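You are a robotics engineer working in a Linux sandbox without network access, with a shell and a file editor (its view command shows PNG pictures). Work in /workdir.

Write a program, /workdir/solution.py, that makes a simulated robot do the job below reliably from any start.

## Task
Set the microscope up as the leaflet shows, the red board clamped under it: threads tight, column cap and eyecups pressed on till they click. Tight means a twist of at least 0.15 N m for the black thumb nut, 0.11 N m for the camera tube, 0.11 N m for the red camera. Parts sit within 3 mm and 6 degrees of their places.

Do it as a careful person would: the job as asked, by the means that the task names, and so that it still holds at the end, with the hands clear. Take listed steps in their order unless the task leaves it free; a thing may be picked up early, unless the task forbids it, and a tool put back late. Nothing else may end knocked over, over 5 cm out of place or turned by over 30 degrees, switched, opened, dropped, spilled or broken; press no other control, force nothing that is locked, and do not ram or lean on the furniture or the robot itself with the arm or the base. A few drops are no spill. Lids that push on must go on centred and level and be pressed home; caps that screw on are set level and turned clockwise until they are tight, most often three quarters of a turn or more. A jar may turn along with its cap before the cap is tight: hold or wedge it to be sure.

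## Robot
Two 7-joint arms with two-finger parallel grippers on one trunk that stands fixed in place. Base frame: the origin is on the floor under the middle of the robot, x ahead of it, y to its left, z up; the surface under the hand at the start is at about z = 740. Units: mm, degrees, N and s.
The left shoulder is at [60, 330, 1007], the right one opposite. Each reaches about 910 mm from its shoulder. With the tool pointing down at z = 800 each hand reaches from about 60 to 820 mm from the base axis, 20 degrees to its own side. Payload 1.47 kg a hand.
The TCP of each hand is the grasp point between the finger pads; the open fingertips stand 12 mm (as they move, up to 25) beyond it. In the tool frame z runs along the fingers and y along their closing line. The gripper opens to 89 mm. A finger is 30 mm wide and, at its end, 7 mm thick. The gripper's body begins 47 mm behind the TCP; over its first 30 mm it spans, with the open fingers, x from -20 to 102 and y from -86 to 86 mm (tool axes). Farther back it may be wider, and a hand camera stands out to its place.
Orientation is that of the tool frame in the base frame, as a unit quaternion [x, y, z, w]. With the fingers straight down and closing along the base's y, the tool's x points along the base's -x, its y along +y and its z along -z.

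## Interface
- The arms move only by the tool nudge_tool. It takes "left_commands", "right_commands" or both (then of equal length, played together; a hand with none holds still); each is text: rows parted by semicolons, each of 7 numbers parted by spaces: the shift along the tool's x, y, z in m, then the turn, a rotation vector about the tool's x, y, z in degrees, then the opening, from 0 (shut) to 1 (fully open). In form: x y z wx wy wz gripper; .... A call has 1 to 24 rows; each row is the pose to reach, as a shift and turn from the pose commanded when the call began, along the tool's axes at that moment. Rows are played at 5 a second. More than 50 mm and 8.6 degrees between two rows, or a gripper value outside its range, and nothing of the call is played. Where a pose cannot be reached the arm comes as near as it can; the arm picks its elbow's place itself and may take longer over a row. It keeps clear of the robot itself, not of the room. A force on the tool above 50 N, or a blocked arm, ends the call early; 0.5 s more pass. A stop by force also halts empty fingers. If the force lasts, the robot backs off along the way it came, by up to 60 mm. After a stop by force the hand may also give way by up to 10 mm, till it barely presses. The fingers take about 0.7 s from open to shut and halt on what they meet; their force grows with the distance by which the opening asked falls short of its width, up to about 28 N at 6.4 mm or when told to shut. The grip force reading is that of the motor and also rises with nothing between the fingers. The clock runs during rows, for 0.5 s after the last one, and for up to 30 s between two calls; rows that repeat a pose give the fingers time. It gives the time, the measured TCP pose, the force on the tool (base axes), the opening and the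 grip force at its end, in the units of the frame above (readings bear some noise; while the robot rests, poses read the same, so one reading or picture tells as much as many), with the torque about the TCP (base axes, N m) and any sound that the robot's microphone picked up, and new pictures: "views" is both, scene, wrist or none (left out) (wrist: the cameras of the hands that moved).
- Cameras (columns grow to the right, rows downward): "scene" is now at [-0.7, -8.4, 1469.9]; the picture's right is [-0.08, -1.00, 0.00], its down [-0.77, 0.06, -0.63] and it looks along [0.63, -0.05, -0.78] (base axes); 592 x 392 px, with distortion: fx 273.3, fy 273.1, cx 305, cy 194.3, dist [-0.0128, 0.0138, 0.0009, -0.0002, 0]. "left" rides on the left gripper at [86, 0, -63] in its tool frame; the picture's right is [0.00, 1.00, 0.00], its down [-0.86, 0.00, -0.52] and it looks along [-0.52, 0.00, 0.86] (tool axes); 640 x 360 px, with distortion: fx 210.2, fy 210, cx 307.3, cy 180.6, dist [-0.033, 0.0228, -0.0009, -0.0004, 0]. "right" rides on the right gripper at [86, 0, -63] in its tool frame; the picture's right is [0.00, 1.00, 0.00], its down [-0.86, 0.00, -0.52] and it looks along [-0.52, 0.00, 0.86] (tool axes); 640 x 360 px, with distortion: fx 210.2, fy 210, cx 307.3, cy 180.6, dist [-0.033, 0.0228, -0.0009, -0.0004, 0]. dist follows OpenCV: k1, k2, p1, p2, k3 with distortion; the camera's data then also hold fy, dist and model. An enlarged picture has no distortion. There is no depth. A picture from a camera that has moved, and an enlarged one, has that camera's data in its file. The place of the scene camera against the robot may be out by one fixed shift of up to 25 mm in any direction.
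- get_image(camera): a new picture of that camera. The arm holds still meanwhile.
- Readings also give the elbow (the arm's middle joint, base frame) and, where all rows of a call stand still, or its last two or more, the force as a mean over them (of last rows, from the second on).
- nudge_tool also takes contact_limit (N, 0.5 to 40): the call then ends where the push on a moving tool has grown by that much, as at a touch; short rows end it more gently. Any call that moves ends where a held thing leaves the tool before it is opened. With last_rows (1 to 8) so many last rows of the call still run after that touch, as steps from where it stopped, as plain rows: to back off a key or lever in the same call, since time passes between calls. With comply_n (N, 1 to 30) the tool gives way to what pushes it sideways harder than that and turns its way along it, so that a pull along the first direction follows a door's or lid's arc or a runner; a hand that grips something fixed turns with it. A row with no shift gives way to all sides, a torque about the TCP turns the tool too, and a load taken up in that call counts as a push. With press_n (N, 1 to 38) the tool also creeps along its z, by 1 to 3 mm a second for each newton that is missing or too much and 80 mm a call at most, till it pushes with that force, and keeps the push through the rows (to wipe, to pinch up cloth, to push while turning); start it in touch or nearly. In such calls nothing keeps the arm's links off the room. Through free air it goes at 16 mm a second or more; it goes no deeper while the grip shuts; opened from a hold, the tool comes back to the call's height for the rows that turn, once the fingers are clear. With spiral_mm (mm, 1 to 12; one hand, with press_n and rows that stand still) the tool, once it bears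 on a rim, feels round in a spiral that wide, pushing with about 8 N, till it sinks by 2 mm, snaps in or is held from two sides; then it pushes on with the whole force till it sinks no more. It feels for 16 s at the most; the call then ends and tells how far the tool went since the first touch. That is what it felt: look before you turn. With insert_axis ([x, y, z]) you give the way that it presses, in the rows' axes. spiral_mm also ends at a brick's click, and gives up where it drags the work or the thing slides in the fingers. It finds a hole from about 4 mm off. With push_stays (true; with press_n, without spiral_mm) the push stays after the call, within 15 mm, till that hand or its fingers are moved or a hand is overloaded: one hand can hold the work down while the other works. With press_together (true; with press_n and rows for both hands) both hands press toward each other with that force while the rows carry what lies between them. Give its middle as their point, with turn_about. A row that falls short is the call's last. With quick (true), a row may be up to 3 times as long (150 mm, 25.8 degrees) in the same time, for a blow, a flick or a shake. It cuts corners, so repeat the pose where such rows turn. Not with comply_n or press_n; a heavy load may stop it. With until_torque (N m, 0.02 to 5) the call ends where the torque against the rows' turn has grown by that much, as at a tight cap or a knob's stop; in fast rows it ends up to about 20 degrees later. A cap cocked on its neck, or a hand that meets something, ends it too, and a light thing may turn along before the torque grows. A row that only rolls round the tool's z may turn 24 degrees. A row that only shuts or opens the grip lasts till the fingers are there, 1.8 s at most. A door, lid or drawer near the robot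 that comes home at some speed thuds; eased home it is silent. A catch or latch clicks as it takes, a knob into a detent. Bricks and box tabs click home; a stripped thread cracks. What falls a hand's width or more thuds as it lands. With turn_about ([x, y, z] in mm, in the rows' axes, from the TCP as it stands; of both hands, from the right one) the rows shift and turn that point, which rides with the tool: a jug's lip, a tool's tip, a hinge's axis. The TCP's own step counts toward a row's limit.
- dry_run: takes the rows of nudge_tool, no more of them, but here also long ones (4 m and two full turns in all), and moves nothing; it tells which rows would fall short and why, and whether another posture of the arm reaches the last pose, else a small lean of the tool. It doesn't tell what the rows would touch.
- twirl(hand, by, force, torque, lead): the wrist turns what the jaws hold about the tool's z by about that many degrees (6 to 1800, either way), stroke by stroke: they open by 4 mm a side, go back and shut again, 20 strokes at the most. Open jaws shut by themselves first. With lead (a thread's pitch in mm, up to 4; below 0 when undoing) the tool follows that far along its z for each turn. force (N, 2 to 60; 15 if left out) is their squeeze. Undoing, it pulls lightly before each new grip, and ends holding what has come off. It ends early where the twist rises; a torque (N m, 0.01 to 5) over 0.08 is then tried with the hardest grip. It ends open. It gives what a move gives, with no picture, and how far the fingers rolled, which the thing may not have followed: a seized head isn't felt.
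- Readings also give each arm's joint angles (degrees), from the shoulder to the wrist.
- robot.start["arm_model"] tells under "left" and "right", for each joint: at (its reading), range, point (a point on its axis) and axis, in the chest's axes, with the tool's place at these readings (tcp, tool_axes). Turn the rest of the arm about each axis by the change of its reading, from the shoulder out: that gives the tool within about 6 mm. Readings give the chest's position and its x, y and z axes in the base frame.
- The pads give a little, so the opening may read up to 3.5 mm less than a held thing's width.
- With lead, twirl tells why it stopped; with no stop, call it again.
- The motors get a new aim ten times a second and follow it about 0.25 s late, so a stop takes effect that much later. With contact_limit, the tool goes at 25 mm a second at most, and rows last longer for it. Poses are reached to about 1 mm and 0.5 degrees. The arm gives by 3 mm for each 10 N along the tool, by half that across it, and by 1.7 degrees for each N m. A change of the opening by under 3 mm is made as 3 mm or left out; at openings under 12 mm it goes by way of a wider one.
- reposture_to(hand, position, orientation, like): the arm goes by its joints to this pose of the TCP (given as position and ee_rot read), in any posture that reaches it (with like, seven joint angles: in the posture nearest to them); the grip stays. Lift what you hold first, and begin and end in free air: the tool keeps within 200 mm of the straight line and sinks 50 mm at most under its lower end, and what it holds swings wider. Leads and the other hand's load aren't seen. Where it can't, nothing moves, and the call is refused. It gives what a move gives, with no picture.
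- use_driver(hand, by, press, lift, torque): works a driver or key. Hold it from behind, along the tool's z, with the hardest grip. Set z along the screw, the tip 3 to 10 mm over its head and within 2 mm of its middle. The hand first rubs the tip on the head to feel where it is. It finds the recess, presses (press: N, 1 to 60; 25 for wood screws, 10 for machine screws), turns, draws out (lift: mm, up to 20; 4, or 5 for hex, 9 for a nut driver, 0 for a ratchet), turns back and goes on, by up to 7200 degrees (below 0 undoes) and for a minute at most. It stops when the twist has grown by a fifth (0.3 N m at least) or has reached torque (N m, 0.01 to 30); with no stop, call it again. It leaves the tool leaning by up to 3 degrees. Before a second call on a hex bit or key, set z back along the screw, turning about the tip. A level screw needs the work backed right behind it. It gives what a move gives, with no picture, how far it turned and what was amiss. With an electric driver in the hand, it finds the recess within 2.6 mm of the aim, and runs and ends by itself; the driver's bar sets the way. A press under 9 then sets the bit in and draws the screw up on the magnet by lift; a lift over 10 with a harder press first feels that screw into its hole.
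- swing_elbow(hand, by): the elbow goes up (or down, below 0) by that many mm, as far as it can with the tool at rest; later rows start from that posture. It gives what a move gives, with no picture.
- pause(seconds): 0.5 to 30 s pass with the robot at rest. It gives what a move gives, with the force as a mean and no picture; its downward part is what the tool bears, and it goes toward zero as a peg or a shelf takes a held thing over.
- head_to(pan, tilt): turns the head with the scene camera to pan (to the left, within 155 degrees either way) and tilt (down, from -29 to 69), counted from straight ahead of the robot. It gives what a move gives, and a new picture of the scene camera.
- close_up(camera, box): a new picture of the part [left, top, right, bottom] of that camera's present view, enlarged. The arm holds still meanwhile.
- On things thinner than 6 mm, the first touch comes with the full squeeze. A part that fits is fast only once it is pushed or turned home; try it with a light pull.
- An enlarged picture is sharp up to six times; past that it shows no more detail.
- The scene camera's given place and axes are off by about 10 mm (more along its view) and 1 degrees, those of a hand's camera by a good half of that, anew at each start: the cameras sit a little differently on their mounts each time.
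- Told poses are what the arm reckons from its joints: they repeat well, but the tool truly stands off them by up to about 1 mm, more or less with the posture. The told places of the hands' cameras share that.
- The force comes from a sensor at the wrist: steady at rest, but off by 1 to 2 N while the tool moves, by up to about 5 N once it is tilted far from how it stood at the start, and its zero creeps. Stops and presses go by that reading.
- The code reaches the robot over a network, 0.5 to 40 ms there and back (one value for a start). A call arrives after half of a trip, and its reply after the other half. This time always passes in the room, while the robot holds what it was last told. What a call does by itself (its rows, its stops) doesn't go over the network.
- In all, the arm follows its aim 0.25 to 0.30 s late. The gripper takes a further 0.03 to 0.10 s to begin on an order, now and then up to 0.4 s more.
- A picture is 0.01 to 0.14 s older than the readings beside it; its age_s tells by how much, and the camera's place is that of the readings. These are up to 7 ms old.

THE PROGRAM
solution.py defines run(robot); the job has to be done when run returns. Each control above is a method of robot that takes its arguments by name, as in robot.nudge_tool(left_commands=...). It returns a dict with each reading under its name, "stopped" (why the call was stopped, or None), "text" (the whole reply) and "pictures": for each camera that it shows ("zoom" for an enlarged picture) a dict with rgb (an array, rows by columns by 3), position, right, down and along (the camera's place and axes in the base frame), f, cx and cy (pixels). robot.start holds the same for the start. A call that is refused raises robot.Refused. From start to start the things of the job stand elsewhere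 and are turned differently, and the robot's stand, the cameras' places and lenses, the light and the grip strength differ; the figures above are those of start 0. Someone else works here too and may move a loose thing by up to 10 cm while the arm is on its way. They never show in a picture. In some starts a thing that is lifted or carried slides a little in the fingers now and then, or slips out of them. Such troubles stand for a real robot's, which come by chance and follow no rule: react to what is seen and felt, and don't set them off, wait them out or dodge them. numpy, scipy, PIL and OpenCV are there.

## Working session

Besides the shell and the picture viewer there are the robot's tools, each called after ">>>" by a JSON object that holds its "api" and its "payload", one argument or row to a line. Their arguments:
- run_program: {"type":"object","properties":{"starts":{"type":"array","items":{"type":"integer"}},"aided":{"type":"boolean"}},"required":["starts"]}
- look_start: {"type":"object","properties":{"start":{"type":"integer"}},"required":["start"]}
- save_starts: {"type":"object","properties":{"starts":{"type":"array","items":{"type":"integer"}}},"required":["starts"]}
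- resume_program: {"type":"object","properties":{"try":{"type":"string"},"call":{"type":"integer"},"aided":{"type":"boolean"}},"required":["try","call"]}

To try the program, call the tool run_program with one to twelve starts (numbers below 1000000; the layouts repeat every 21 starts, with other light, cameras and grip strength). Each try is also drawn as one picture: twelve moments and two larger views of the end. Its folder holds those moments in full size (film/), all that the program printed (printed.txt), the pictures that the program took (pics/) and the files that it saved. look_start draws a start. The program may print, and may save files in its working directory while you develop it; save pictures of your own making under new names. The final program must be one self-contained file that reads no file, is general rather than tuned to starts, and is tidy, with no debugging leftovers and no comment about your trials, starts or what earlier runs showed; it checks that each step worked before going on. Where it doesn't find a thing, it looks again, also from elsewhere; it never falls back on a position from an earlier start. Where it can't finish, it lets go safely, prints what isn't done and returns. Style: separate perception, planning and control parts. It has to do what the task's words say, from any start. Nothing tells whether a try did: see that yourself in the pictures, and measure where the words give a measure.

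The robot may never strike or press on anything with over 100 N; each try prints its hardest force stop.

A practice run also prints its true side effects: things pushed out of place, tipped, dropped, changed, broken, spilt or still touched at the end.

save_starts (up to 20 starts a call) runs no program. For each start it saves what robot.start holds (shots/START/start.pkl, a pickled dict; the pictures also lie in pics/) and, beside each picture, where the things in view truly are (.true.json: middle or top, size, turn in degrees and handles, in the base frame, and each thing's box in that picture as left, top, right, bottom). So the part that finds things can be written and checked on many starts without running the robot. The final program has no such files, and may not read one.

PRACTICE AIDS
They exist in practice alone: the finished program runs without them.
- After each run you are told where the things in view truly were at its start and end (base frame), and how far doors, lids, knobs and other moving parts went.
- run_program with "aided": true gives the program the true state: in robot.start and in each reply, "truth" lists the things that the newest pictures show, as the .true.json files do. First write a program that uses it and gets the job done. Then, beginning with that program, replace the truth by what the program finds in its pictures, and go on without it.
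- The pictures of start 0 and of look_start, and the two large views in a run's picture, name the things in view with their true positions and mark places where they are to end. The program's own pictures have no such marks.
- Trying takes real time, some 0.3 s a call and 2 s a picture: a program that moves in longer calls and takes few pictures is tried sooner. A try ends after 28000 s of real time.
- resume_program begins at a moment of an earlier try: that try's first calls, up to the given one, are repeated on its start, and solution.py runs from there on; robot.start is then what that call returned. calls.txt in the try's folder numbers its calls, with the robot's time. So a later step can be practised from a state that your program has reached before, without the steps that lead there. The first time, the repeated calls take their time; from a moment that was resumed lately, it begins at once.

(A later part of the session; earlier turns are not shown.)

```bash
cd /workdir; sed -n 1,430p src/50_plan.py
```

```text
# =====================================================================================
# Planning: the leaflet's steps, and where each thing can be held
# =====================================================================================

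@dataclass(eq=False)
class Step:
    """A thing of this kind goes to a seat on an earlier one, guided over the last mm of its way down.

    It is let go the drop above its seat, or pressed by fingertips that far apart, or turned on a thread till tight.
    With a mate it is left snug till that one is tight, as the two share a load. In a blind step it hides its seat.
    If it is seen to lean by more than the given angle, it rides on something.
    """
    name: str
    kind: str
    parent: str
    seat: np.ndarray
    guided: float
    drop: float = 0.0
    press: float = 0.0
    lead: float = 0.0
    twist: float = 0.0
    mate: str = None
    blind: bool = False
    lean: float = 6.0


def pair(kind, parent, seats, guided, **more):
    return [Step(f'{side} {kind}', kind, parent.format(side), seat, guided, **more)
            for side, seat in zip(('left', 'right'), seats)]


STEPS = [
    Step('holder', 'holder', 'base', shift(z=DECK), 5, lean=1.5),
    Step('board', 'board', 'holder', shift(z=14), 2, drop=3.2),
    *pair('clamp', 'holder', [shift(0, STUD_Y * side, 15.8) for side in SIDES], 15.5, drop=4),
    Step('left nut', 'nut', 'holder', shift(0, STUD_Y, 23.8), 11, lead=1, twist=0.15, mate='right nut'),
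    Step('right nut', 'nut', 'holder', shift(0, -STUD_Y, 23.8), 11, lead=1, twist=0.15),
    Step('sleeve', 'sleeve', 'base', shift(COLUMN_X, 0, 30), COLUMN_TOP - 30),
    Step('arm', 'arm', 'base', shift(COLUMN_X, 0, 140), COLUMN_TOP - 140),
    Step('cap', 'cap', 'base', shift(COLUMN_X, 0, COLUMN_TOP - 11), 11, press=14),
    Step('zoom', 'zoom', 'arm', shift(-COLUMN_X, 0, -18), 49),
    Step('head', 'head', 'zoom', shift(-2.6, 0, 88.5), 19),
    *pair('eyepiece', 'head', [mouth @ shift(z=-20) for mouth in MOUTHS], 20),
    *pair('eyecup', '{} eyepiece', [shift(z=42)] * 2, 6, press=25),
    Step('tube', 'tube', 'head', PORT, 7, lead=1.8, twist=0.11),
    Step('camera', 'camera', 'tube', shift(z=35), 7, lead=1.8, twist=0.11, blind=True),
    *pair('lamp', 'base', [shift(0, SOCKET_Y * side, DECK) @ turn(Z, -90 * side) for side in SIDES], 16)]


def family(name):
    """The name of a step's thing, and those of all that it bears."""
    return [name, *(member for step in STEPS if step.parent == name for member in family(step.name))]


@dataclass
class Pinch:
    """Two opposite sides: the point between them, the line across, and how far past it the fingertips may go.

    They grope on beyond that if nothing stops them. Only a firm pinch is good for bringing a thing to its seat.
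    Where the thing may roll between the pads, they close further by the yielding.
    """
    middle: tuple
    headings: tuple
    width: float
    depths: tuple
    cost: float = 0.0
    steepest: float = 180.0
    firm: bool = True
    slants: tuple = (0,)
    grope: float = 0.0
    yielding: float = 0.0


def makeshift(middle, headings, width, depths):
    """A pinch that is good enough only to move a thing to a better place."""
    return Pinch(middle, headings, width, depths, 5, 60, False, grope=1.8)


def righting(middle, headings, width, depths, slants=(0,)):
    """A pinch from any side, by which a thing that has fallen over is turned up again."""
    return Pinch(middle, headings, width, depths, 4, 180, False, slants, 1.8)


def last_resort(pinch):
    """A pinch in which a heavy thing is apt to swing."""
    return replace(pinch, cost=pinch.cost + 6)


def by_ends(length, depths):
    return Pinch((0, 0, length / 2), (90,), length, depths, 5, 30, False, (90, -90), 1.8)


def askew(middle, faces, side):
    """Pinches over the edges of a square bar that lies too far off to be taken by its faces."""
    widths = {angle: round(side * np.sqrt(2) * np.sin(np.radians(45 + angle))) for angle in (15, 27)}
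    return [Pinch(middle, tuple(face + angle * way for face, way in product(faces, SIDES)), width, (5, 1), 7, 120, False,
                  grope=1.8, yielding=width - side) for angle, width in widths.items()]


ALL_ROUND = tuple(range(0, 180, 30))
PINCHES = {
    'holder': [Pinch((0, 0, 9), (0,), 52, (6.5, 3.5)),
               *(makeshift((0, STUD_Y * side, 28), ALL_ROUND, 6, (8, 4, 1)) for side in SIDES),
               righting((19, 0, 7), (0,), 14, (10, 6), (90, -90))],
    'board': [Pinch((0, 0, 1), (0,), 34, (3.2,), steepest=0), Pinch((0, 0, 1), (0,), 34, (-0.3,), 9, 0, grope=3.6),
              makeshift((0, 0, 1), (90,), 62, (2.7,)), Pinch((0, 0, 1), (90,), 62, (-0.3,), 9, 0, False, grope=3.6),
              *(makeshift((0, y, 1), (0,), 34, (3.2,)) for y in (0, 24, -24))],
    'clamp': [Pinch((0, 0, 6), (90,), 34, (4.5,), steepest=10), Pinch((0, 0, 6), (0,), 16, (4.5,), steepest=10),
              makeshift((0, 0, 6), (90,), 34, (4.5, 3)), makeshift((0, 0, 6), (0,), 16, (4.5, 3)),
              righting((4, 0, 6), (90,), 34, (3.5,))],
    'nut': [Pinch((0, 0, 8.5), (0,), 24, (6, 4.8, 3.5)), makeshift((0, 0, 8.5), (0,), 24, (1.5,)), by_ends(13, (8, 5)),
            righting((0, 0, 6), (0,), 24, (4.5, 3))],
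    'sleeve': [Pinch((0, 0, 98), (0,), 38, (18, 12, 7)), Pinch((0, 0, 65), (0,), 38, (14, 8), 1),
               makeshift((0, 0, 100), (45,), 53, (14, 8)), *askew((0, 0, 65), (0,), 38)],
    'arm': [Pinch((-6, 0, 45), (90,), 52, (14, 9)), Pinch((0, 0, 46), (0,), 52, (12, 7)),
            makeshift((0, 0, 48), (45, 135), 73, (12,)), righting((0, 0, 14), (90,), 52, (14, 9)),
            *(righting((-41, 35 * side, 16.4), (0,), 34, (6, 3), (0, 45, 90, 135)) for side in SIDES)],
    'cap': [Pinch((0, 0, 8.5), (0,), 34, (6.5, 5, 3.5)), makeshift((0, 0, 8.5), (45,), 48, (6, 3.5)),
            makeshift((0, 0, 8.5), (0,), 34, (0.5,)), by_ends(16, (10,)),
            *(righting((0, 0, z), (0,), 34, (6, 3.5)) for z in (4, 11))],
    'zoom': [Pinch((0, 0, 98), (0, 90), 46, (10, 7, 4)), Pinch((0, 0, 72), ALL_ROUND, 56.4, (14, 8), 0.5, 42),
             Pinch((0, 0, 51.5), ALL_ROUND, 65.5, (14, 8), 5, 105, False),
             makeshift((0, 0, 99), (45, 135), 65, (10, 6)), righting((0, 0, 26), ALL_ROUND, 54, (10,))],
    'head': [Pinch((12, 0, 42), (90,), 54, (16, 11, 7)), last_resort(makeshift((17.4, 0, 65), ALL_ROUND, 20, (2,))),
             makeshift((9, 0, 50), (30, 150), 72, (8,)), righting((2.6, 0, 5), (0, 90), 34, (9, 5)),
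             *(last_resort(righting((-40.6, 31 * side, 71), (across,), 30, (11, 7), (slant,)))
               for side in SIDES for across, slant in ((0, 30), (50, 20), (90, 0), (130, -20)))],
    'eyepiece': [Pinch((0, 0, 34), (0,), 30, (11, 8, 5)), by_ends(48, (9, 5)), righting((0, 0, 24), (0,), 30, (8, 5))],
    'eyecup': [Pinch((0, 0, 11), (0,), 35, (8, 6, 4)), makeshift((0, 0, 11), (0,), 35, (2,)), by_ends(14, (10, 6)),
               righting((0, 0, 4), (0,), 34, (6, 4))],
    'tube': [Pinch((0, 0, 21), (0,), 29, (14, 10, 6)), Pinch((0, 0, 28), (0,), 29, (8, 5), 2, firm=False),
             by_ends(41.5, (9, 5)), Pinch((0, 0, 19), (90,), 47, (9, 5), 9, 150, False, (40, -40)),
             righting((0, 0, 9), (0,), 29, (8, 5))],
    'camera': [Pinch((0, 0, 28), (0,), 46, (15, 10)), makeshift((0, 0, 30), (45,), 62, (12,)), by_ends(43, (9, 5))],
    'lamp': [Pinch((0, 0, 30), (0, 90), 24, (11, 8, 5)), makeshift((0, 0, 30), (45, 135), 33.5, (10, 6)),
             makeshift((0, 0, 62), ALL_ROUND, 6.6, (12,)), makeshift((25, 0, 80), (90,), 18, (12, 8)),
             *askew((0, 0, 24), (0, 90), 24)]}
SLOPES = (8, 15, 22, 28, 35, 42, 50, 60, 75, 90, 105, 120, 133, 145, 158)
LEANS = (0, *(side * lean for lean in SLOPES for side in SIDES), 180)


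@dataclass(eq=False)
class Grasp:
    """The tool's frame in the frame of the thing that it holds."""
    tool: np.ndarray
    width: float
    cost: float
    firm: bool
    grope: float
    yielding: float


@lru_cache(maxsize=None)
def grasps_of(kind):
    grasps = []
    for pinch in PINCHES[kind.name]:
        flips = (0, 180)[:1 + (kind.symmetry % 2 or any(pinch.middle[:2]))]
        for across, flip, slant in product(pinch.headings, flips, pinch.slants):
            closing = pose(pinch.middle) @ turn(Z, across - 90) @ turn(X, slant) @ turn(Z, flip)
            for lean, aside, depth in product(LEANS, (0, -8, 8), pinch.depths):
                if abs(lean) <= pinch.steepest:
                    tool = closing @ turn(Y, 180 + lean) @ shift(-aside, 0, depth - fingertip(pinch.width))
                    cost = min(abs(lean) / 25, 3) + 0.12 * (pinch.depths[0] - depth) + abs(aside) * (0.04 if lean else 0.2)
                    grasps.append(Grasp(tool, pinch.width, pinch.cost + cost, pinch.firm, pinch.grope, pinch.yielding))
    return grasps


# =====================================================================================
# Planning: the reach of the arms and the room that they need
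# =====================================================================================

DOWN = turn(Y, 180)


def beads(start, end, radius):
    """Balls (rows of centre and radius) along a line."""
    count = int(np.linalg.norm(np.subtract(end, start)) / min(radius, 18)) + 2
    return np.c_[np.linspace(start, end, count), np.full(count, radius)]


@lru_cache(maxsize=200)
def hand_balls(width, spacing=5):
    """Balls that cover the gripper, its camera and the wrist, in the tool's frame."""
    rims = Shape(finger_solids(width), spacing).edges
    rows = [rims[rims[:, 9] == 0][:, [0, 1, 2, 9]],
            beads((91, -3, -68), (91, 3, -68), 19), beads((88, 0, -80), (33, 0, -118), 12),
            beads((-42, -10, -96), (-42, 10, -96), 20), beads((0, 0, -140), (0, 0, -180), 40),
            beads((0, 0, -200), (0, 0, -245), 44)]
    rows += [beads((x, radius - 54, z), (x, 54 - radius, z), radius)
             for x, z, radius in ((12, -57, 11), (-12, -57, 11), (0, -56, 10), (0, -80, 26), (0, -112, 35))]
    knuckle = [np.interp(width, (0, 22, 44, 67, WIDEST), values) for values in ((45, 56, 65, 74, 81), (-42, -48, -55, -63, -71))]
    tip, half = fingertip(width), width / 2
    for side in SIDES:
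        rows += [beads((x, side * (half + 9), tip - 45), (x, side * 20, -76), 7) for x in (-9, 9)]
        bends = [(0, side * y, z) for y, z in ((half + 10, tip - 36), (half + 26, tip - 61), knuckle, (45, -91))]
        rows += [beads(start, end, 9) for start, end in zip(bends, bends[1:])]
    return np.vstack(rows)


@lru_cache(maxsize=None)
def outer_balls(width):
    """Those of the hand's balls that a flat surface can touch first."""
    balls = hand_balls(width)
    return balls[np.unique((balls[:, :3] @ Probe.SIGHTS.T + balls[:, 3:]).argmax(axis=0))]


def shape_balls(shape, frame):
    """Balls that cover a shape at a frame."""
    points = probe_of(shape, 200).points[:3].T
    return np.c_[carry(frame, points), np.full(len(points), shape.radius / 25)]


def spread_balls(frames, balls):
    """The balls, given in a frame, at each of the frames."""
    centres = balls[:, :3] @ frames[:, :3, :3].swapaxes(1, 2) + frames[:, None, :3, 3]
    return np.concatenate([centres, np.broadcast_to(balls[:, 3:], (*centres.shape[:2], 1))], axis=2)


def clearance(balls, bodies, enough):
    """For each set of balls, its least distance from the bodies, up to what is enough."""
    rows = np.ascontiguousarray(balls.reshape(-1, 4).T)
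    centres, radii, least = rows[:3], rows[3], np.full(rows.shape[1], float(enough))
    span = (centres - radii).min(axis=1), (centres + radii).max(axis=1)
    for body in bodies:
        centre, (low, high) = body.centre, body.shape.bounds
        if np.linalg.norm(centre - centre.clip(*span)) < body.shape.radius + enough:
            local = body.frame[:3, :3].T @ (centres - body.frame[:3, 3:])
            near = np.flatnonzero(np.maximum(low[:, None] - local, local - high[:, None]).max(axis=0) < radii + enough)
            if len(near):
                least[near] = np.minimum(least[near], body.shape.distance(local[:, near].T) - radii[near])
    return least.reshape(balls.shape[:2]).min(axis=1)


def headroom(balls):
    return (balls[..., 2] - balls[..., 3]).min(axis=-1) - TABLE


def resemble(frames, model):
    """Which of the frames are within about 20 degrees and a finger's length of the model."""
    near = np.linalg.norm((frames - model)[..., :3, 3], axis=-1) < 60
    return near & (np.sum((frames * model)[..., :3, :3], axis=(-2, -1)) > 2.87)


def excess(values, easy, limit):
    """A cost that grows from 0 at the easy value to 1 at the limit, and is infinite beyond."""
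    share = np.maximum((np.asarray(values) - easy) / (limit - easy), 0)
    return np.where(share > 1, np.inf, share ** 2)


class Joints:
    """An arm's joints as the robot tells them. They follow the tool by the least motion, and shun their ends."""

    HOME = np.array([-134.0, 67, 139, 131, -39, 105, -104])

    def __init__(self, model, chest):
        self.zero, (self.low, self.high) = np.array(model['at']), np.transpose(model['range'])
        self.points, self.axes = np.add(model['point'], chest), unit(model['axis'])
        self.tool = pose(np.add(model['tcp'], chest), np.transpose(model['tool_axes']))

    def links(self, angles):
        """The tool's frame, and a point and the direction of each axis."""
        swings = Rotation.from_rotvec(self.axes * (angles - self.zero)[:, None], degrees=True).as_matrix()
        frame, points, axes = pose(), [], []
        for point, axis, swing in zip(self.points, self.axes, swings):
            points.append(carry(frame, point))
            axes.append(frame[:3, :3] @ axis)
            frame = frame @ pose(point - swing @ point, swing)
        return frame @ self.tool, np.array(points), np.array(axes)

    def follow(self, frames):
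        """The angles and the points of the joints as the tool goes from home through the frames."""
        angles = self.HOME
        for frame in np.repeat(frames, 2, axis=0):
            tool, points, axes = self.links(angles)
            miss = np.r_[(frame - tool)[:3, 3] / 300, Rotation.from_matrix(frame[:3, :3] @ tool[:3, :3].T).as_rotvec()]
            effect = np.c_[np.cross(axes, tool[:3, 3] - points) / 300, axes].T
            ease = 0.1 * (angles.clip(self.low + 30, self.high - 30) - angles)
            wanted = np.linalg.solve(effect @ effect.T + 1e-4 * np.eye(6), np.degrees(miss) - effect @ ease)
            angles = angles + ease + effect.T @ wanted
            yield angles, points


class Limb:
    """What one arm can reach with its elbow up and out. A state is a tool's position, lean and unwound yaw."""

    UPPER, FORE, FORE_BEND, TOOL, OFFSET, SWIVEL = 297.7, 351.2, np.radians(12.7), 246.8, 76.0, np.radians(30)
    WIDE_MARGIN, NARROW_MARGIN = 20, 4
    UNSEEN_ROOM = [Body(Shape([block('grey', 900, 600, 0, 900)], 100), shift(y=950 * side)) for side in SIDES]

    def __init__(self, name, joints):
        self.name, self.joints, self.shoulder = name, joints, joints.points[0]
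        self.side, self.shunned, self.margin = np.sign(self.shoulder[1]), [], self.WIDE_MARGIN
        self.home = shift(300, 480 * self.side, 1060) @ turn(Z, 60 * self.side) @ DOWN

    def posture(self, frames):
        """The tool's root, the wrist, and the direction from there up the forearm."""
        along = frames[..., :3, 2]
        wrist = root = frames[..., :3, 3] - self.TOOL * along
        for _ in range(3):
            span = np.linalg.norm(self.shoulder - wrist, axis=-1, keepdims=True)
            back = (self.shoulder - wrist) / span
            level = unit(np.cross(back, Z))
            out = np.cos(self.SWIVEL) * np.cross(level, back) + np.sin(self.SWIVEL) * self.side * level
            cosine = (self.FORE ** 2 + span ** 2 - self.UPPER ** 2) / (2 * self.FORE * span)
            rise = np.arccos(cosine.clip(-1, 1)) + self.FORE_BEND
            forearm = np.cos(rise) * back + np.sin(rise) * out
            wrist = root + self.OFFSET * unit(forearm - along * np.sum(forearm * along, axis=-1, keepdims=True))
        return root, wrist, forearm

    def roll(self, frames):
        """The tool's yaw, and how far it has rolled from the place near the end of the last joint's range."""
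        yaw = np.degrees(np.arctan2(-frames[..., 1, 0] - frames[..., 0, 1], frames[..., 1, 1] - frames[..., 0, 0]))
        reach = frames[..., :3, 3] - self.TOOL * frames[..., :3, 2] - self.shoulder
        radial = np.degrees(np.arctan2(reach[..., 1], reach[..., 0]))
        roll = (self.side * (yaw - radial) + 45) % 360 - 45
        return radial + self.side * roll, roll

    def strain(self, frames):
        """A cost for each frame of the tool; infinite where the arm can't take it."""
        _, wrist, forearm = self.posture(frames)
        span, roll = np.linalg.norm(wrist - self.shoulder, axis=-1), self.roll(frames)[1]
        lean = np.degrees(np.arccos(-frames[..., 2, 2].clip(-1, 1)))
        straight = -np.sum(forearm * frames[..., :3, 2], axis=-1)
        return (3 * excess(span, 590, 640) + excess(-span, -330, -250) + 3 * excess(-roll, -20, 30)
                + 2 * excess(roll, 250, 300) + 2 * excess(straight, 0.8, 1.01) + 2 * excess(-straight, 0.5, 0.9)
                + 5 * excess(lean, 0, 90) + 20 * excess(lean, 42, 72) + excess(-self.side * wrist[..., 1], 0, 200)
                + sum(7 * resemble(frames, frame) for frame in self.shunned))

    def copes(self, frames, bodies):
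        """Whether the arm gets from home through the frames with its forearm clear, and with its joints by its margin
        off their ends and off a straight wrist."""
        angles, points = (np.array(track) for track in zip(*self.joints.follow(frames)))
        spare = np.minimum(angles - self.joints.low, self.joints.high - angles).min()
        forearm = np.insert(np.linspace(points[:, 4], points[:, 3], 7, axis=1), 3, 55, axis=2)
        clear = clearance(forearm, [*bodies, *self.UNSEEN_ROOM], 1).min() > 0
        return clear and min(2.5 * spare, angles[:, 5].min()) > self.margin

    def balls(self, frames, held):
        """The balls of the hand, the wrist and the forearm at each frame, with more margin far from the TCP."""
        root, wrist, forearm = self.posture(frames)
        held = np.c_[held[:, :3], held[:, 3] + np.interp(np.linalg.norm(held[:, :3], axis=1), (55, 115), (0, 4))]
        hinge = unit(np.cross(wrist - root, frames[:, :3, 2]))
        limb = [((root + wrist) / 2, 55), *((wrist + 46 * side * hinge, 48) for side in SIDES)]
        limb += [(wrist + up * forearm, 68 + up / 14) for up in range(0, 281, 70)]
        limb = np.stack([np.c_[centres, np.full(len(frames), radius)] for centres, radius in limb], axis=1)
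        return np.concatenate([spread_balls(frames, held), limb], axis=1)

    def state(self, frame):
        along = frame[:3, 2]
        return np.r_[frame[:3, 3], unit(np.cross(-Z, along))[:2] * angle_between(-Z, along), self.roll(frame)[0]]

    @staticmethod
    def frames(states):
        lean = Rotation.from_rotvec(states[:, 3:] * (1, 1, 0), degrees=True)
        frames = np.tile(pose(), (len(states), 1, 1))
        frames[:, :3, :3] = (lean * Rotation.from_rotvec(states[:, 3:] * Z, degrees=True)).as_matrix()
        frames[:, :3, 3] = states[:, :3]
        return frames @ DOWN

    def between(self, first, second, stride, swing):
        """Frames from one state to another, at most the stride (mm) and the swing (degrees) apart."""
        change = second - first
        count = int(max(np.linalg.norm(change[:3]) / stride, (np.linalg.norm(change[3:5]) + abs(change[5])) / swing))
        return self.frames(np.linspace(first, second, count + 2))

    def along(self, states, stride, swing):
        return np.concatenate([self.between(*ends, stride, swing)[1:] for ends in zip(states, states[1:])])


def cheapest_path(costs, revise):
    """The cheapest nodes from node 0 to node 1, where revise tells what a link with a hopeful cost really costs."""
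    while True:
        best, before = np.r_[0, np.full(len(costs) - 1, np.inf)], np.zeros(len(costs), int)
        changed = np.array([0])
        while len(changed):
            offers = best[changed, None] + costs[changed]
            better = np.flatnonzero(offers.min(axis=0) < np.minimum(best, best[1]))
            before[better], best[better] = changed[offers.argmin(axis=0)[better]], offers.min(axis=0)[better]
            changed = better
        if np.isinf(best[1]):
            return None
        path = [1]
        while path[0]:
            path.insert(0, before[path[0]])
        for link in reversed(list(zip(path, path[1:]))):
            cost = revise(*sorted(link))
            if cost > costs[link] + 1e-6:
                costs[link] = costs[link[::-1]] = cost
                break
        else:
            return path


def find_way(limb, start, end, held, bodies, laden=False):
    """States from start to end that keep clear of the bodies: with a load low over the table, without one high."""
    ends = [limb.state(start), limb.state(end)]
    states = list(ends)
    for state, pull, rise in product(ends, (0, 0.3, 0.6, 1), (0, 50, 110, 190)):
        front = np.array([490 if laden else 450, 200 * limb.side, max(state[2], 840 if laden else 930)])
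        states.append(np.r_[state[:3] + pull * (front - state[:3]) + rise * Z, state[3:]])
        if pull == 1 or rise == 110:
            states.append(states[-1] * (1, 1, 1, 0, 0, 1))
    plain, chance = len(states), np.random.default_rng(0)
    states = np.r_[states, np.repeat(states, 5, axis=0) + chance.normal(size=(5 * plain, 6)) * (70, 90, 40, 12, 12, 30)]
    change = states[:, None] - states
    lengths = np.linalg.norm(change[..., :3], axis=2) + np.linalg.norm(change[..., 3:], axis=2) + 40
    at_ends = limb.balls(np.array([start, end]), held)
    room, lowest = clearance(at_ends, bodies, 20), min(25, headroom(at_ends).min() - 2)
    if room[1] < -3:
        return None

    def crowding(frames):
        balls = limb.balls(frames, held)
        away = np.linalg.norm(frames[:, None, :3, 3] - [start[:3, 3], end[:3, 3]], axis=2)
        least = np.minimum(10, (room - 2 + 0.08 * away).min(axis=1))
        return excess(-clearance(balls, bodies, 40), -40, -least), excess(-headroom(balls), -40 if laden else -135, -lowest)

    @lru_cache(maxsize=None)
    def revise(first, second):
        frames = limb.between(states[first], states[second], 20, 10)
        strain, roll = limb.strain(frames)[1:-1], limb.roll(frames)[1]
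        if np.isinf(strain).any() or np.abs(np.diff(roll)).max() > 90:
            return np.inf
        near, low = crowding(frames)
        sideways = np.linalg.norm(change[first, second] * (1, 1, 0, 1, 1, 1)) + 1
        return lengths[first, second] * (1 + 8 * near.mean()) + 8 * sideways * low.mean() + 2 * strain.sum()

    for count in (plain, len(states)):
```

```bash
cd /workdir; sed -n 430,850p src/50_plan.py
```

```text
    for count in (plain, len(states)):
        frames = limb.frames(states[:count])
        free = np.isfinite(limb.strain(frames) + sum(crowding(frames))) | (np.arange(count) < 2)
        costs = np.where(free & free[:, None], lengths[:count, :count], np.inf)
        if path := cheapest_path(costs * (1 if count == plain else 3), revise):
            return list(states[path])


# =====================================================================================
# Planning: which hand takes a thing how, and where it is put down on the way
# =====================================================================================

STROKE = 90


@dataclass(eq=False)
class Station:
    """A place of a thing: its like frames, its way out, and how far and how wide open the empty hand comes.

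    Let go there, the thing comes to rest by the fall. A seat has its step, and a crowd of bodies that have yet to be
    set up before its turn comes.
    """
    frames: list
    way_out: np.ndarray
    standoff: float = 140.0
    gaps: tuple = (7.0, 3.5)
    cost: float = 0.0
    fall: np.ndarray = field(default_factory=pose)
    step: Step = None
    crowd: tuple = ()

    @property
    def stroke(self):
        return STROKE if self.step and self.step.twist else 0

    def sweeps(self, frames, tools, count):
        """The tool's frames along the empty hand's way, and along the way that it goes with the thing."""
        shares = np.linspace(0, 1, count) ** 2
        strokes = [frames @ turn(Z, -self.stroke * share) @ inverse(frames) @ tools
                   for share in np.linspace(1, 0, count, endpoint=False) if self.stroke]
        return (np.array([tools @ shift(z=-self.standoff * share) for share in shares] + strokes),
                np.array([pose(self.way_out * share) @ tools for share in shares[::max(1, count // 6)]]
                         + [pose(self.way_out) @ tools]))


@dataclass(eq=False)
class Visit:
    """A hand's call at a station."""
    station: Station
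    frame: np.ndarray
    tool: np.ndarray
    opening: float

    @property
    def rest(self):
        return self.station.fall @ self.frame

    @property
    def hover(self):
        return self.tool @ shift(z=-self.station.standoff)

    @property
    def lifted(self):
        return moved(self.tool, self.station.way_out)


@dataclass
class Leg:
    thing: Thing
    limb: Limb
    grasp: Grasp
    pick: Visit
    put: Visit

    @property
    def lean(self):
        return max(angle_between(visit.tool[:3, 2], -Z) for visit in (self.pick, self.put))

    @property
    def in_place(self):
        """Whether the thing is on its thread already, and so is only turned on."""
        return self.pick.station.step is not None


def lying_station(thing):
    return Station([thing.frame @ spin for spin in thing.kind.turns], 40 * Z)


def seat_station(step, seat, crowd):
    spins = Kind('thread', None, Kind.ROUND).turns if step.twist else KINDS[step.kind].turns
    return Station([seat @ shift(z=step.drop) @ spin for spin in spins], seat[:3, 2] * (step.guided + 25),
                   standoff=60, gaps=(3.5,), fall=shift(z=-step.drop), step=step, crowd=crowd)


def spare_attitudes(thing):
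    """Rows of how the thing may be set down, how it then rests, and a cost for the risk that it doesn't.

    Besides upright, what has fallen over may go as it lies, or halfway up; if it is squat, also on an edge.
    """
    def nearest(rest):
        return rest[:3, :3] @ max(kind.alike(thing.frame[2, :3]), key=lambda up: up @ rest[2, :3])

    def on_edge(rest, angle):
        tipped = turn(unit(np.cross(nearest(rest), Z)), angle) @ rest
        return moved(tipped, (4.5 - carry(tipped, kind.shape.hull)[:, 2].min()) * Z)

    kind, tilt = thing.kind, angle_between(thing.frame[:3, 2], Z)
    upright, *others = kind.rests
    if tilt < 60:
        return [(upright, upright, 0)]
    lying, *others = sorted(others, key=lambda rest: -nearest(rest)[2])
    halfway = sorted(others, key=lambda rest: -min(nearest(rest)[2], rest[2, 2]))[:2]
    halfway = [rest for rest in halfway if rest[2, 2] > lying[2, 2]]
    attitudes = [(rest, rest, 0) for rest in (upright, lying, *halfway)]
    if kind.shape.bounds[1][2] < 17:
        attitudes[2:] = [(on_edge(rest, angle), rest, angle / 3) for rest in halfway for angle in (3, 15)]
        attitudes += [(on_edge(upright, 35), upright, 1)] if tilt < 120 else []
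    return attitudes


def spare_stations(thing, bodies, outline):
    """Free places on the table at which the thing can be put down to be taken anew."""
    kind, stations = thing.kind, []
    spots = np.array([shift(x, y, TABLE) for x, y in product(range(440, 761, 25), range(-500, 501, 25))])
    for attitude, rest, risk in spare_attitudes(thing):
        upright = attitude[2, 2] > 0.99
        for yaw in range(0, 360 // kind.symmetry if abs(attitude[2, 2]) > 0.99 else 360, 30):
            places = spots @ turn(Z, yaw)
            balls = spread_balls(places @ rest, shape_balls(kind.shape, pose())[::3])
            room = np.minimum(clearance(balls, bodies, 70), inside(outline, balls).min(axis=1) + 5)
            worth = 3 * excess(-room, -70, -14) + np.abs(spots[:, 1, 3]) / 600 + np.abs(spots[:, 0, 3] - 500) / 400
            for _ in range(8 if upright else 3):
                best = worth.argmin()
                if np.isfinite(worth[best]):
                    frame = places[best] @ attitude
                    stations.append(replace(lying_station(Thing(kind, frame)), fall=places[best] @ rest @ inverse(frame),
                                            cost=2.5 + worth[best] / 2 + risk))
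                worth[np.linalg.norm((spots - spots[best])[:, :3, 3], axis=1) < 110] = np.inf
    return stations


@lru_cache(maxsize=None)
def suits(kind, grasp, opening):
    """Whether the open hand gets to the grasp, and shuts, without meeting the thing elsewhere."""
    way = np.array([grasp.tool @ shift(z=-back) for back in range(0, 61, 6)])
    thing = [Body(kind.shape, pose())]
    return (clearance(spread_balls(way, hand_balls(opening)), thing, 5).min() > 2
            and clearance(spread_balls(way[:1], hand_balls(grasp.width)), thing, 5).min() > -1.2)


class RouteSearch:
    """Finds the legs by which the hands bring a thing from the first station to the second, by way of others."""

    def __init__(self, thing, stations, holds, bodies):
        self.thing, self.kind, self.stations, self.holds, self.bodies = thing, thing.kind, stations, holds, bodies
        self.tools, self.fits = np.array([grasp.tool for _, grasp in holds]), {}
        self.hopes, self.visits = [self.screen(station) for station in stations], {}
        self.costs = np.array([hopes.min(axis=1) for hopes in self.hopes])

    def fitting(self, station):
        """The holds, and the numbers of the station's frames, with which the hand is over the table and clear of it."""
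        uppers = np.array(station.frames)[:, 2]
        key = (uppers.round(3) + 0.0).tobytes(), bool(station.step)
        if key not in self.fits:
            rows = uppers @ self.tools
            clear = (rows[..., 2] < -0.3) & np.array([[grasp.firm or not station.step] for _, grasp in self.holds])
            for index in np.flatnonzero(clear.any(axis=1)):
                balls = outer_balls(self.holds[index][1].width)
                heights = rows[index, :, :3] @ balls[:, :3].T + rows[index, :, 3:] - balls[:, 3]
                clear[index] &= heights.min(axis=1) > TABLE + 1.2
            self.fits[key] = np.nonzero(clear)
        return self.fits[key]

    def screen(self, station):
        """The hopeful cost of each hold at each of the station's frames, by reach and by height over the table."""
        hopes = np.full((len(self.holds), len(station.frames)), np.inf)
        holds, spins = self.fitting(station)
        for limb in {limb for limb, _ in self.holds}:
            own = np.array([self.holds[hold][0] is limb for hold in holds], bool)
            frames = np.array(station.frames)[spins[own]]
            ways = np.concatenate(station.sweeps(frames, frames @ self.tools[holds[own]], 2))
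            costs = limb.strain(ways).max(axis=0) + np.where(np.ptp(limb.roll(ways)[1], axis=0) > 180, np.inf, 0)
            hopes[holds[own], spins[own]] = costs + [self.holds[hold][1].cost / 2 + station.cost + 0.01 for hold in holds[own]]
        return hopes

    def visit(self, station, limb, grasp, frame):
        """The visit with the opening that suits best, and what its closeness to other things costs."""
        tool = frame @ grasp.tool
        empty, laden = station.sweeps(frame, tool, 13)
        best, bodies = (np.inf, None), [*self.bodies, *station.crowd]
        for rank, slack in enumerate(station.gaps):
            span = 2 * np.linalg.norm(self.kind.shape.hull[:, :2], axis=1).max() if station.stroke else grasp.width
            opening = round(min(span + 2 * slack, WIDEST), 1)
            least = np.inf if suits(self.kind, grasp, opening) else 0
            for frames, width in ((laden[:1], grasp.width), (empty, opening), (laden, grasp.width)):
                if least > 0.7:
                    balls = limb.balls(frames, hand_balls(width))
                    least = min(least, clearance(balls, bodies, 12).min(), 12 * (headroom(balls).min() > 1))
            cost = rank + 4 * excess(-least, -12, -0.7) ** 2
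            if cost < best[0]:
                best = (cost, Visit(station, frame, tool, opening))
            if cost < 1:
                break
        return best

    def confirm(self, place, hold):
        """Replaces the hopeful cost of a hold at a station by the true one; gives the visit if that is no worse."""
        station, hopes, hope = self.stations[place], self.hopes[place][hold], self.costs[place, hold]
        while np.isfinite(hopes.min()) and (place, hold, hopes.argmin()) not in self.visits:
            spin = hopes.argmin()
            cost, self.visits[place, hold, spin] = self.visit(station, *self.holds[hold], station.frames[spin])
            hopes[spin] += cost
        self.costs[place, hold] = hopes.min()
        return self.visits.get((place, hold, hopes.argmin())) if hopes.min() <= hope < np.inf else None

    def cheapest(self, fewest):
        """The cost of the route that seems cheapest, and its legs as rows of place, hold and next place."""
        best, routes, found = np.r_[0, np.full(len(self.stations) - 1, np.inf)], [[]] * len(self.stations), (np.inf, [])
        for count in range(1, 5):
            places = np.flatnonzero(best < found[0])
            if not len(places):
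                break
            offers = best[places, None] + self.costs[places]
            arrivals = offers.min(axis=0) + self.costs
            holds, best = arrivals.argmin(axis=1), arrivals.min(axis=1)
            origins = places[offers[:, holds].argmin(axis=0)]
            routes = [routes[origin] + [(origin, hold, end)] for end, (origin, hold) in enumerate(zip(origins, holds))]
            if count >= fewest and best[1] < found[0]:
                found = (best[1], routes[1])
            best[:2] = np.inf
        return found

    def shun(self, place, limb, tool):
        """Makes those of an arm's holds dearer that bring its tool to the station much as in this frame."""
        rows = [row for row, hold in enumerate(self.holds) if hold[0] is limb]
        for spin, frame in enumerate(self.stations[place].frames):
            self.hopes[place][rows, spin] += 3 * resemble(self.tools[rows], inverse(frame) @ tool)
        self.costs[place] = self.hopes[place].min(axis=1)

    def route(self, fewest, passable):
        """The cost and the first leg of the cheapest route whose legs are all passable."""
        verdicts = {}
        while list(verdicts.values()).count(False) < 25 and (found := self.cheapest(fewest))[1]:
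            cost, links = found
            calls = sorted((place, hold) for origin, hold, end in links for place in (origin, end))
            if not all(self.confirm(place, hold) for place, hold in calls):
                continue
            legs = [Leg(self.thing, *self.holds[hold], self.confirm(origin, hold), self.confirm(end, hold))
                    for origin, hold, end in links]
            for leg, (origin, hold, end) in sorted(zip(legs, links), key=lambda item: -item[0].lean):
                if (leg.pick, leg.put) not in verdicts:
                    verdicts[leg.pick, leg.put] = passable(leg)
                if not verdicts[leg.pick, leg.put]:
                    self.hopes[origin][hold] = np.inf
                    self.shun(origin, leg.limb, leg.pick.tool)
                    self.shun(end, leg.limb, leg.put.tool)
                    break
            else:
                return cost, legs[0]
        return np.inf, None


# =====================================================================================
# Planning: what to do next
# =====================================================================================

SURVEY_LANES = {'left': (510, 300, 90), 'right': (-560, -340, -120)}
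SURVEY_PATTERNS = ((0, 0, 0), (-40, 70, -22), (30, -40, 14))


class Planner:
    EASY = 10

    def __init__(self, limbs, scene):
        self.limbs, self.scene = limbs, scene

    def dare(self):
        for limb in self.limbs:
            limb.margin = limb.NARROW_MARGIN

    def start_afresh(self):
        for limb in self.limbs:
            limb.shunned, limb.margin = [], limb.WIDE_MARGIN

    def survey_frames(self, limb, pattern):
        """The tool's frames for pictures of its half of the table, moved outward where the microscope stands."""
        ahead, aside, yaw = SURVEY_PATTERNS[pattern % len(SURVEY_PATTERNS)] * np.array([1, limb.side, limb.side])
        lanes = SURVEY_LANES[limb.name]
        for x, y, pitch in [(516, y, 0) for y in lanes] + [(685, y, 11) for y in lanes[::-1]]:
            attitude = turn(Z, yaw) @ turn(Y, -pitch) @ DOWN
            frames = np.array([shift(x + ahead, y + aside + limb.side * out, 1050) @ attitude
                               for out in (*range(0, 201, 25), -50, -100)])
            room = clearance(limb.balls(frames, hand_balls(WIDEST, 12)), self.scene.things, 40)
            yield from frames[np.isfinite(limb.strain(frames)) & (room > 30)][:1]

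    def open_steps(self):
        return [step for step in STEPS if step.name not in self.scene.placed]

    def things_for(self, step):
        """The things that may serve for a step, the one on its own side first."""
        things = self.scene.loose(KINDS[step.kind])
        return sorted(things, key=lambda thing: thing.centre[1], reverse=not step.name.startswith('right'))

    def goal_of(self, step):
        seats, crowd = {name: thing.frame for name, thing in self.scene.placed.items()}, []
        for earlier in self.open_steps():
            seats[earlier.name] = seats[earlier.parent] @ earlier.seat
            if earlier is step:
                return seat_station(step, seats[step.name], tuple(crowd))
            crowd.append(Body(KINDS[earlier.kind].shape, seats[earlier.name]))

    def is_guided(self, thing, step, threaded=False):
        """Whether the thing stands on the guide, or on the thread, of a step that is due."""
        if step is not self.open_steps()[0] or threaded and not step.twist:
            return False
        off = inverse(self.scene.placed[step.parent].frame @ step.seat) @ thing.frame
        return np.hypot(*off[:2, 3]) < 4 and -6 < off[2, 3] < step.guided and angle_between(off[:3, 2], Z) < 10

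    def passable(self, leg, bodies):
        """Whether there are ways to the thing, on with it and home again, and whether the arm copes with them."""
        limb, pick, put, shape = leg.limb, leg.pick, leg.put, leg.thing.shape
        laden = np.vstack([hand_balls(leg.grasp.width, 12), shape_balls(shape, inverse(leg.grasp.tool))])
        stroke = put.frame @ turn(Z, -put.station.stroke) @ leg.grasp.tool
        parts = ((limb.home, pick.hover, hand_balls(WIDEST, 12), [Body(shape, pick.frame)], [pick.tool]),
                 (pick.lifted, put.lifted, laden, [], [put.tool, stroke, put.tool]),
                 (put.hover, limb.home, hand_balls(put.opening, 12), [Body(shape, put.frame)], []))
        states = []
        for start, end, balls, more, then in parts:
            way = find_way(limb, start, end, balls, [*bodies, *more], balls is laden)
            if way is None:
                return False
            states += [*way, *map(limb.state, then)]
        return limb.copes(limb.along(states, 40, 7), bodies)

    def route(self, thing, stations, bodies, fewest=1):
        """The cost and the first leg of the best route of a thing from where it lies to the first station."""
        source, goal = lying_station(thing), stations[0]
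        if self.is_guided(thing, goal.step, True):
            source = replace(goal, frames=[level_with(frame, thing.frame) for frame in goal.frames], standoff=100)
            stations = [source]
        elif np.linalg.norm(thing.frame[:3, 3] - goal.frames[0][:3, 3]) < 15:
            source = replace(source, way_out=goal.way_out, standoff=100)
        holds = [(limb, grasp) for limb in self.limbs for grasp in grasps_of(thing.kind)]
        return RouteSearch(thing, [source, *stations], holds, bodies).route(fewest, lambda leg: self.passable(leg, bodies))

    def first_leg(self, thing, step, bodies):
        """How to move the thing next: to its seat or, if that is hard or not yet due, to a better place."""
        goal, due = self.goal_of(step), step is self.open_steps()[0]
        routes = [self.route(thing, [goal], bodies) if due else (np.inf, None)]
        if routes[0][0] > self.EASY:
            spares = spare_stations(thing, [*self.scene.things, *goal.crowd], self.scene.outline)
            routes.append(self.route(thing, [goal, *(replace(spare, crowd=goal.crowd) for spare in spares)], bodies, 2))
        return min(routes, key=lambda route: route[0])[1]

    def next_leg(self, step):
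        """The next leg toward a step: of a thing of its kind or, where that is hemmed in, of a neighbour."""
        things = self.things_for(step)
        for thing in things:
            if leg := self.first_leg(thing, step, self.scene.others(thing)):
                return leg
        for thing in things:
            later = [(other, later) for later in self.open_steps()[1:] for other in self.things_for(later)[:1]]
            for other, its_step in sorted(later, key=lambda item: item[0].distance([thing.centre])[0])[:3]:
                if self.first_leg(thing, step, self.scene.others(thing, other)):
                    return self.first_leg(other, its_step, self.scene.others(other))

    def is_urgent(self, step):
        """Whether the thing for a later step should be moved now, as the microscope will be in the way by then."""
        steps, goal = self.open_steps(), self.goal_of(step)
        gone = [thing for earlier in steps[:steps.index(step)] for thing in self.things_for(earlier)[:1]]
        for thing in self.things_for(step)[:1]:
            bodies = self.scene.others(thing, *gone)
            cost = self.route(thing, [goal], [*bodies, *goal.crowd])[0]
            return cost > self.EASY and (np.isinf(cost) or cost > self.route(thing, [goal], bodies)[0] + 1)
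        return False

    def early_leg(self, step):
        for thing in self.things_for(step)[:1]:
            return self.first_leg(thing, step, self.scene.others(thing))

    def viewpoint(self, thing, limbs, shunned=None):
        """An arm, and a free frame of its tool from which the thing is in open view, and not as from the shunned eye."""
        frames = np.array([pose(thing.centre) @ turn(Z, yaw) @ turn(Y, 180 - lean) @ shift(z=-thing.shape.radius - 85)
                           for yaw in range(0, 360, 20) for lean in range(-30, 61, 15)])
        eyes, others, offers = (frames @ HAND_CAMERA)[:, :3, 3], self.scene.others(thing), []
        points = carry(thing.frame, probe_of(thing.shape, 50).points[:3].T)
        for limb in limbs:
            room = clearance(limb.balls(frames, hand_balls(WIDEST, 12)), self.scene.things, 30)
            costs = limb.strain(frames) + 2 * excess(-room, -30, -10)
            if shunned is not None:
                costs += 6 * unit(eyes - thing.centre) @ unit(shunned - thing.centre)
            for index in np.argsort(costs)[:min(12, np.isfinite(costs).sum())]:
                hidden = np.any([other.hides(points, eyes[index]) for other in others], axis=0).mean()
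                offers.append((costs[index] + 8 * hidden, limb, frames[index]))
        for _, limb, frame in sorted(offers, key=lambda offer: offer[0]):
            way = find_way(limb, limb.home, frame, hand_balls(WIDEST, 12), self.scene.things)
            if way and limb.copes(limb.along(way, 40, 7), self.scene.things):
                return limb, frame
        return None, None

    def rechecked(self, leg, visit):
        """The visit anew for the leg's grasp and the visit's frame, if it is still in reach and free."""
        station = replace(visit.station, frames=[visit.frame])
        search = RouteSearch(leg.thing, [station], [(leg.limb, leg.grasp)], self.scene.others(leg.thing))
        return search.confirm(0, 0) or search.confirm(0, 0)

    def pressing_frame(self, limb, thing, opening, near):
        """The tool's frame that sets the lowest edges of its fingertips on the middle of the thing's top."""
        top = thing.frame @ shift(z=thing.shape.hull[:, 2].max() + 3.9)
        poses = list(product(range(0, 360, 15), range(-40, 41, 10)))
        frames = np.array([top @ turn(Z, spin) @ turn(Y, 180 + lean) @ shift(12 * np.sign(lean), 0, 3.9 - fingertip(opening))
                           for spin, lean in poses])
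        ways = np.array([pose(thing.frame[:3, 2] * height) @ frames for height in (-4, 12, 30)])
        costs = limb.strain(ways).max(axis=0) + np.abs(poses)[:, 1] / 8 + np.abs(limb.roll(frames)[1] - limb.roll(near)[1]) / 200
        for way in ways:
            room = clearance(limb.balls(way, hand_balls(opening)), self.scene.others(thing), 12)
            costs += 2 * excess(-room, -12, -0.7) ** 2
        return frames[costs.argmin()] if np.isfinite(costs.min()) else None
```

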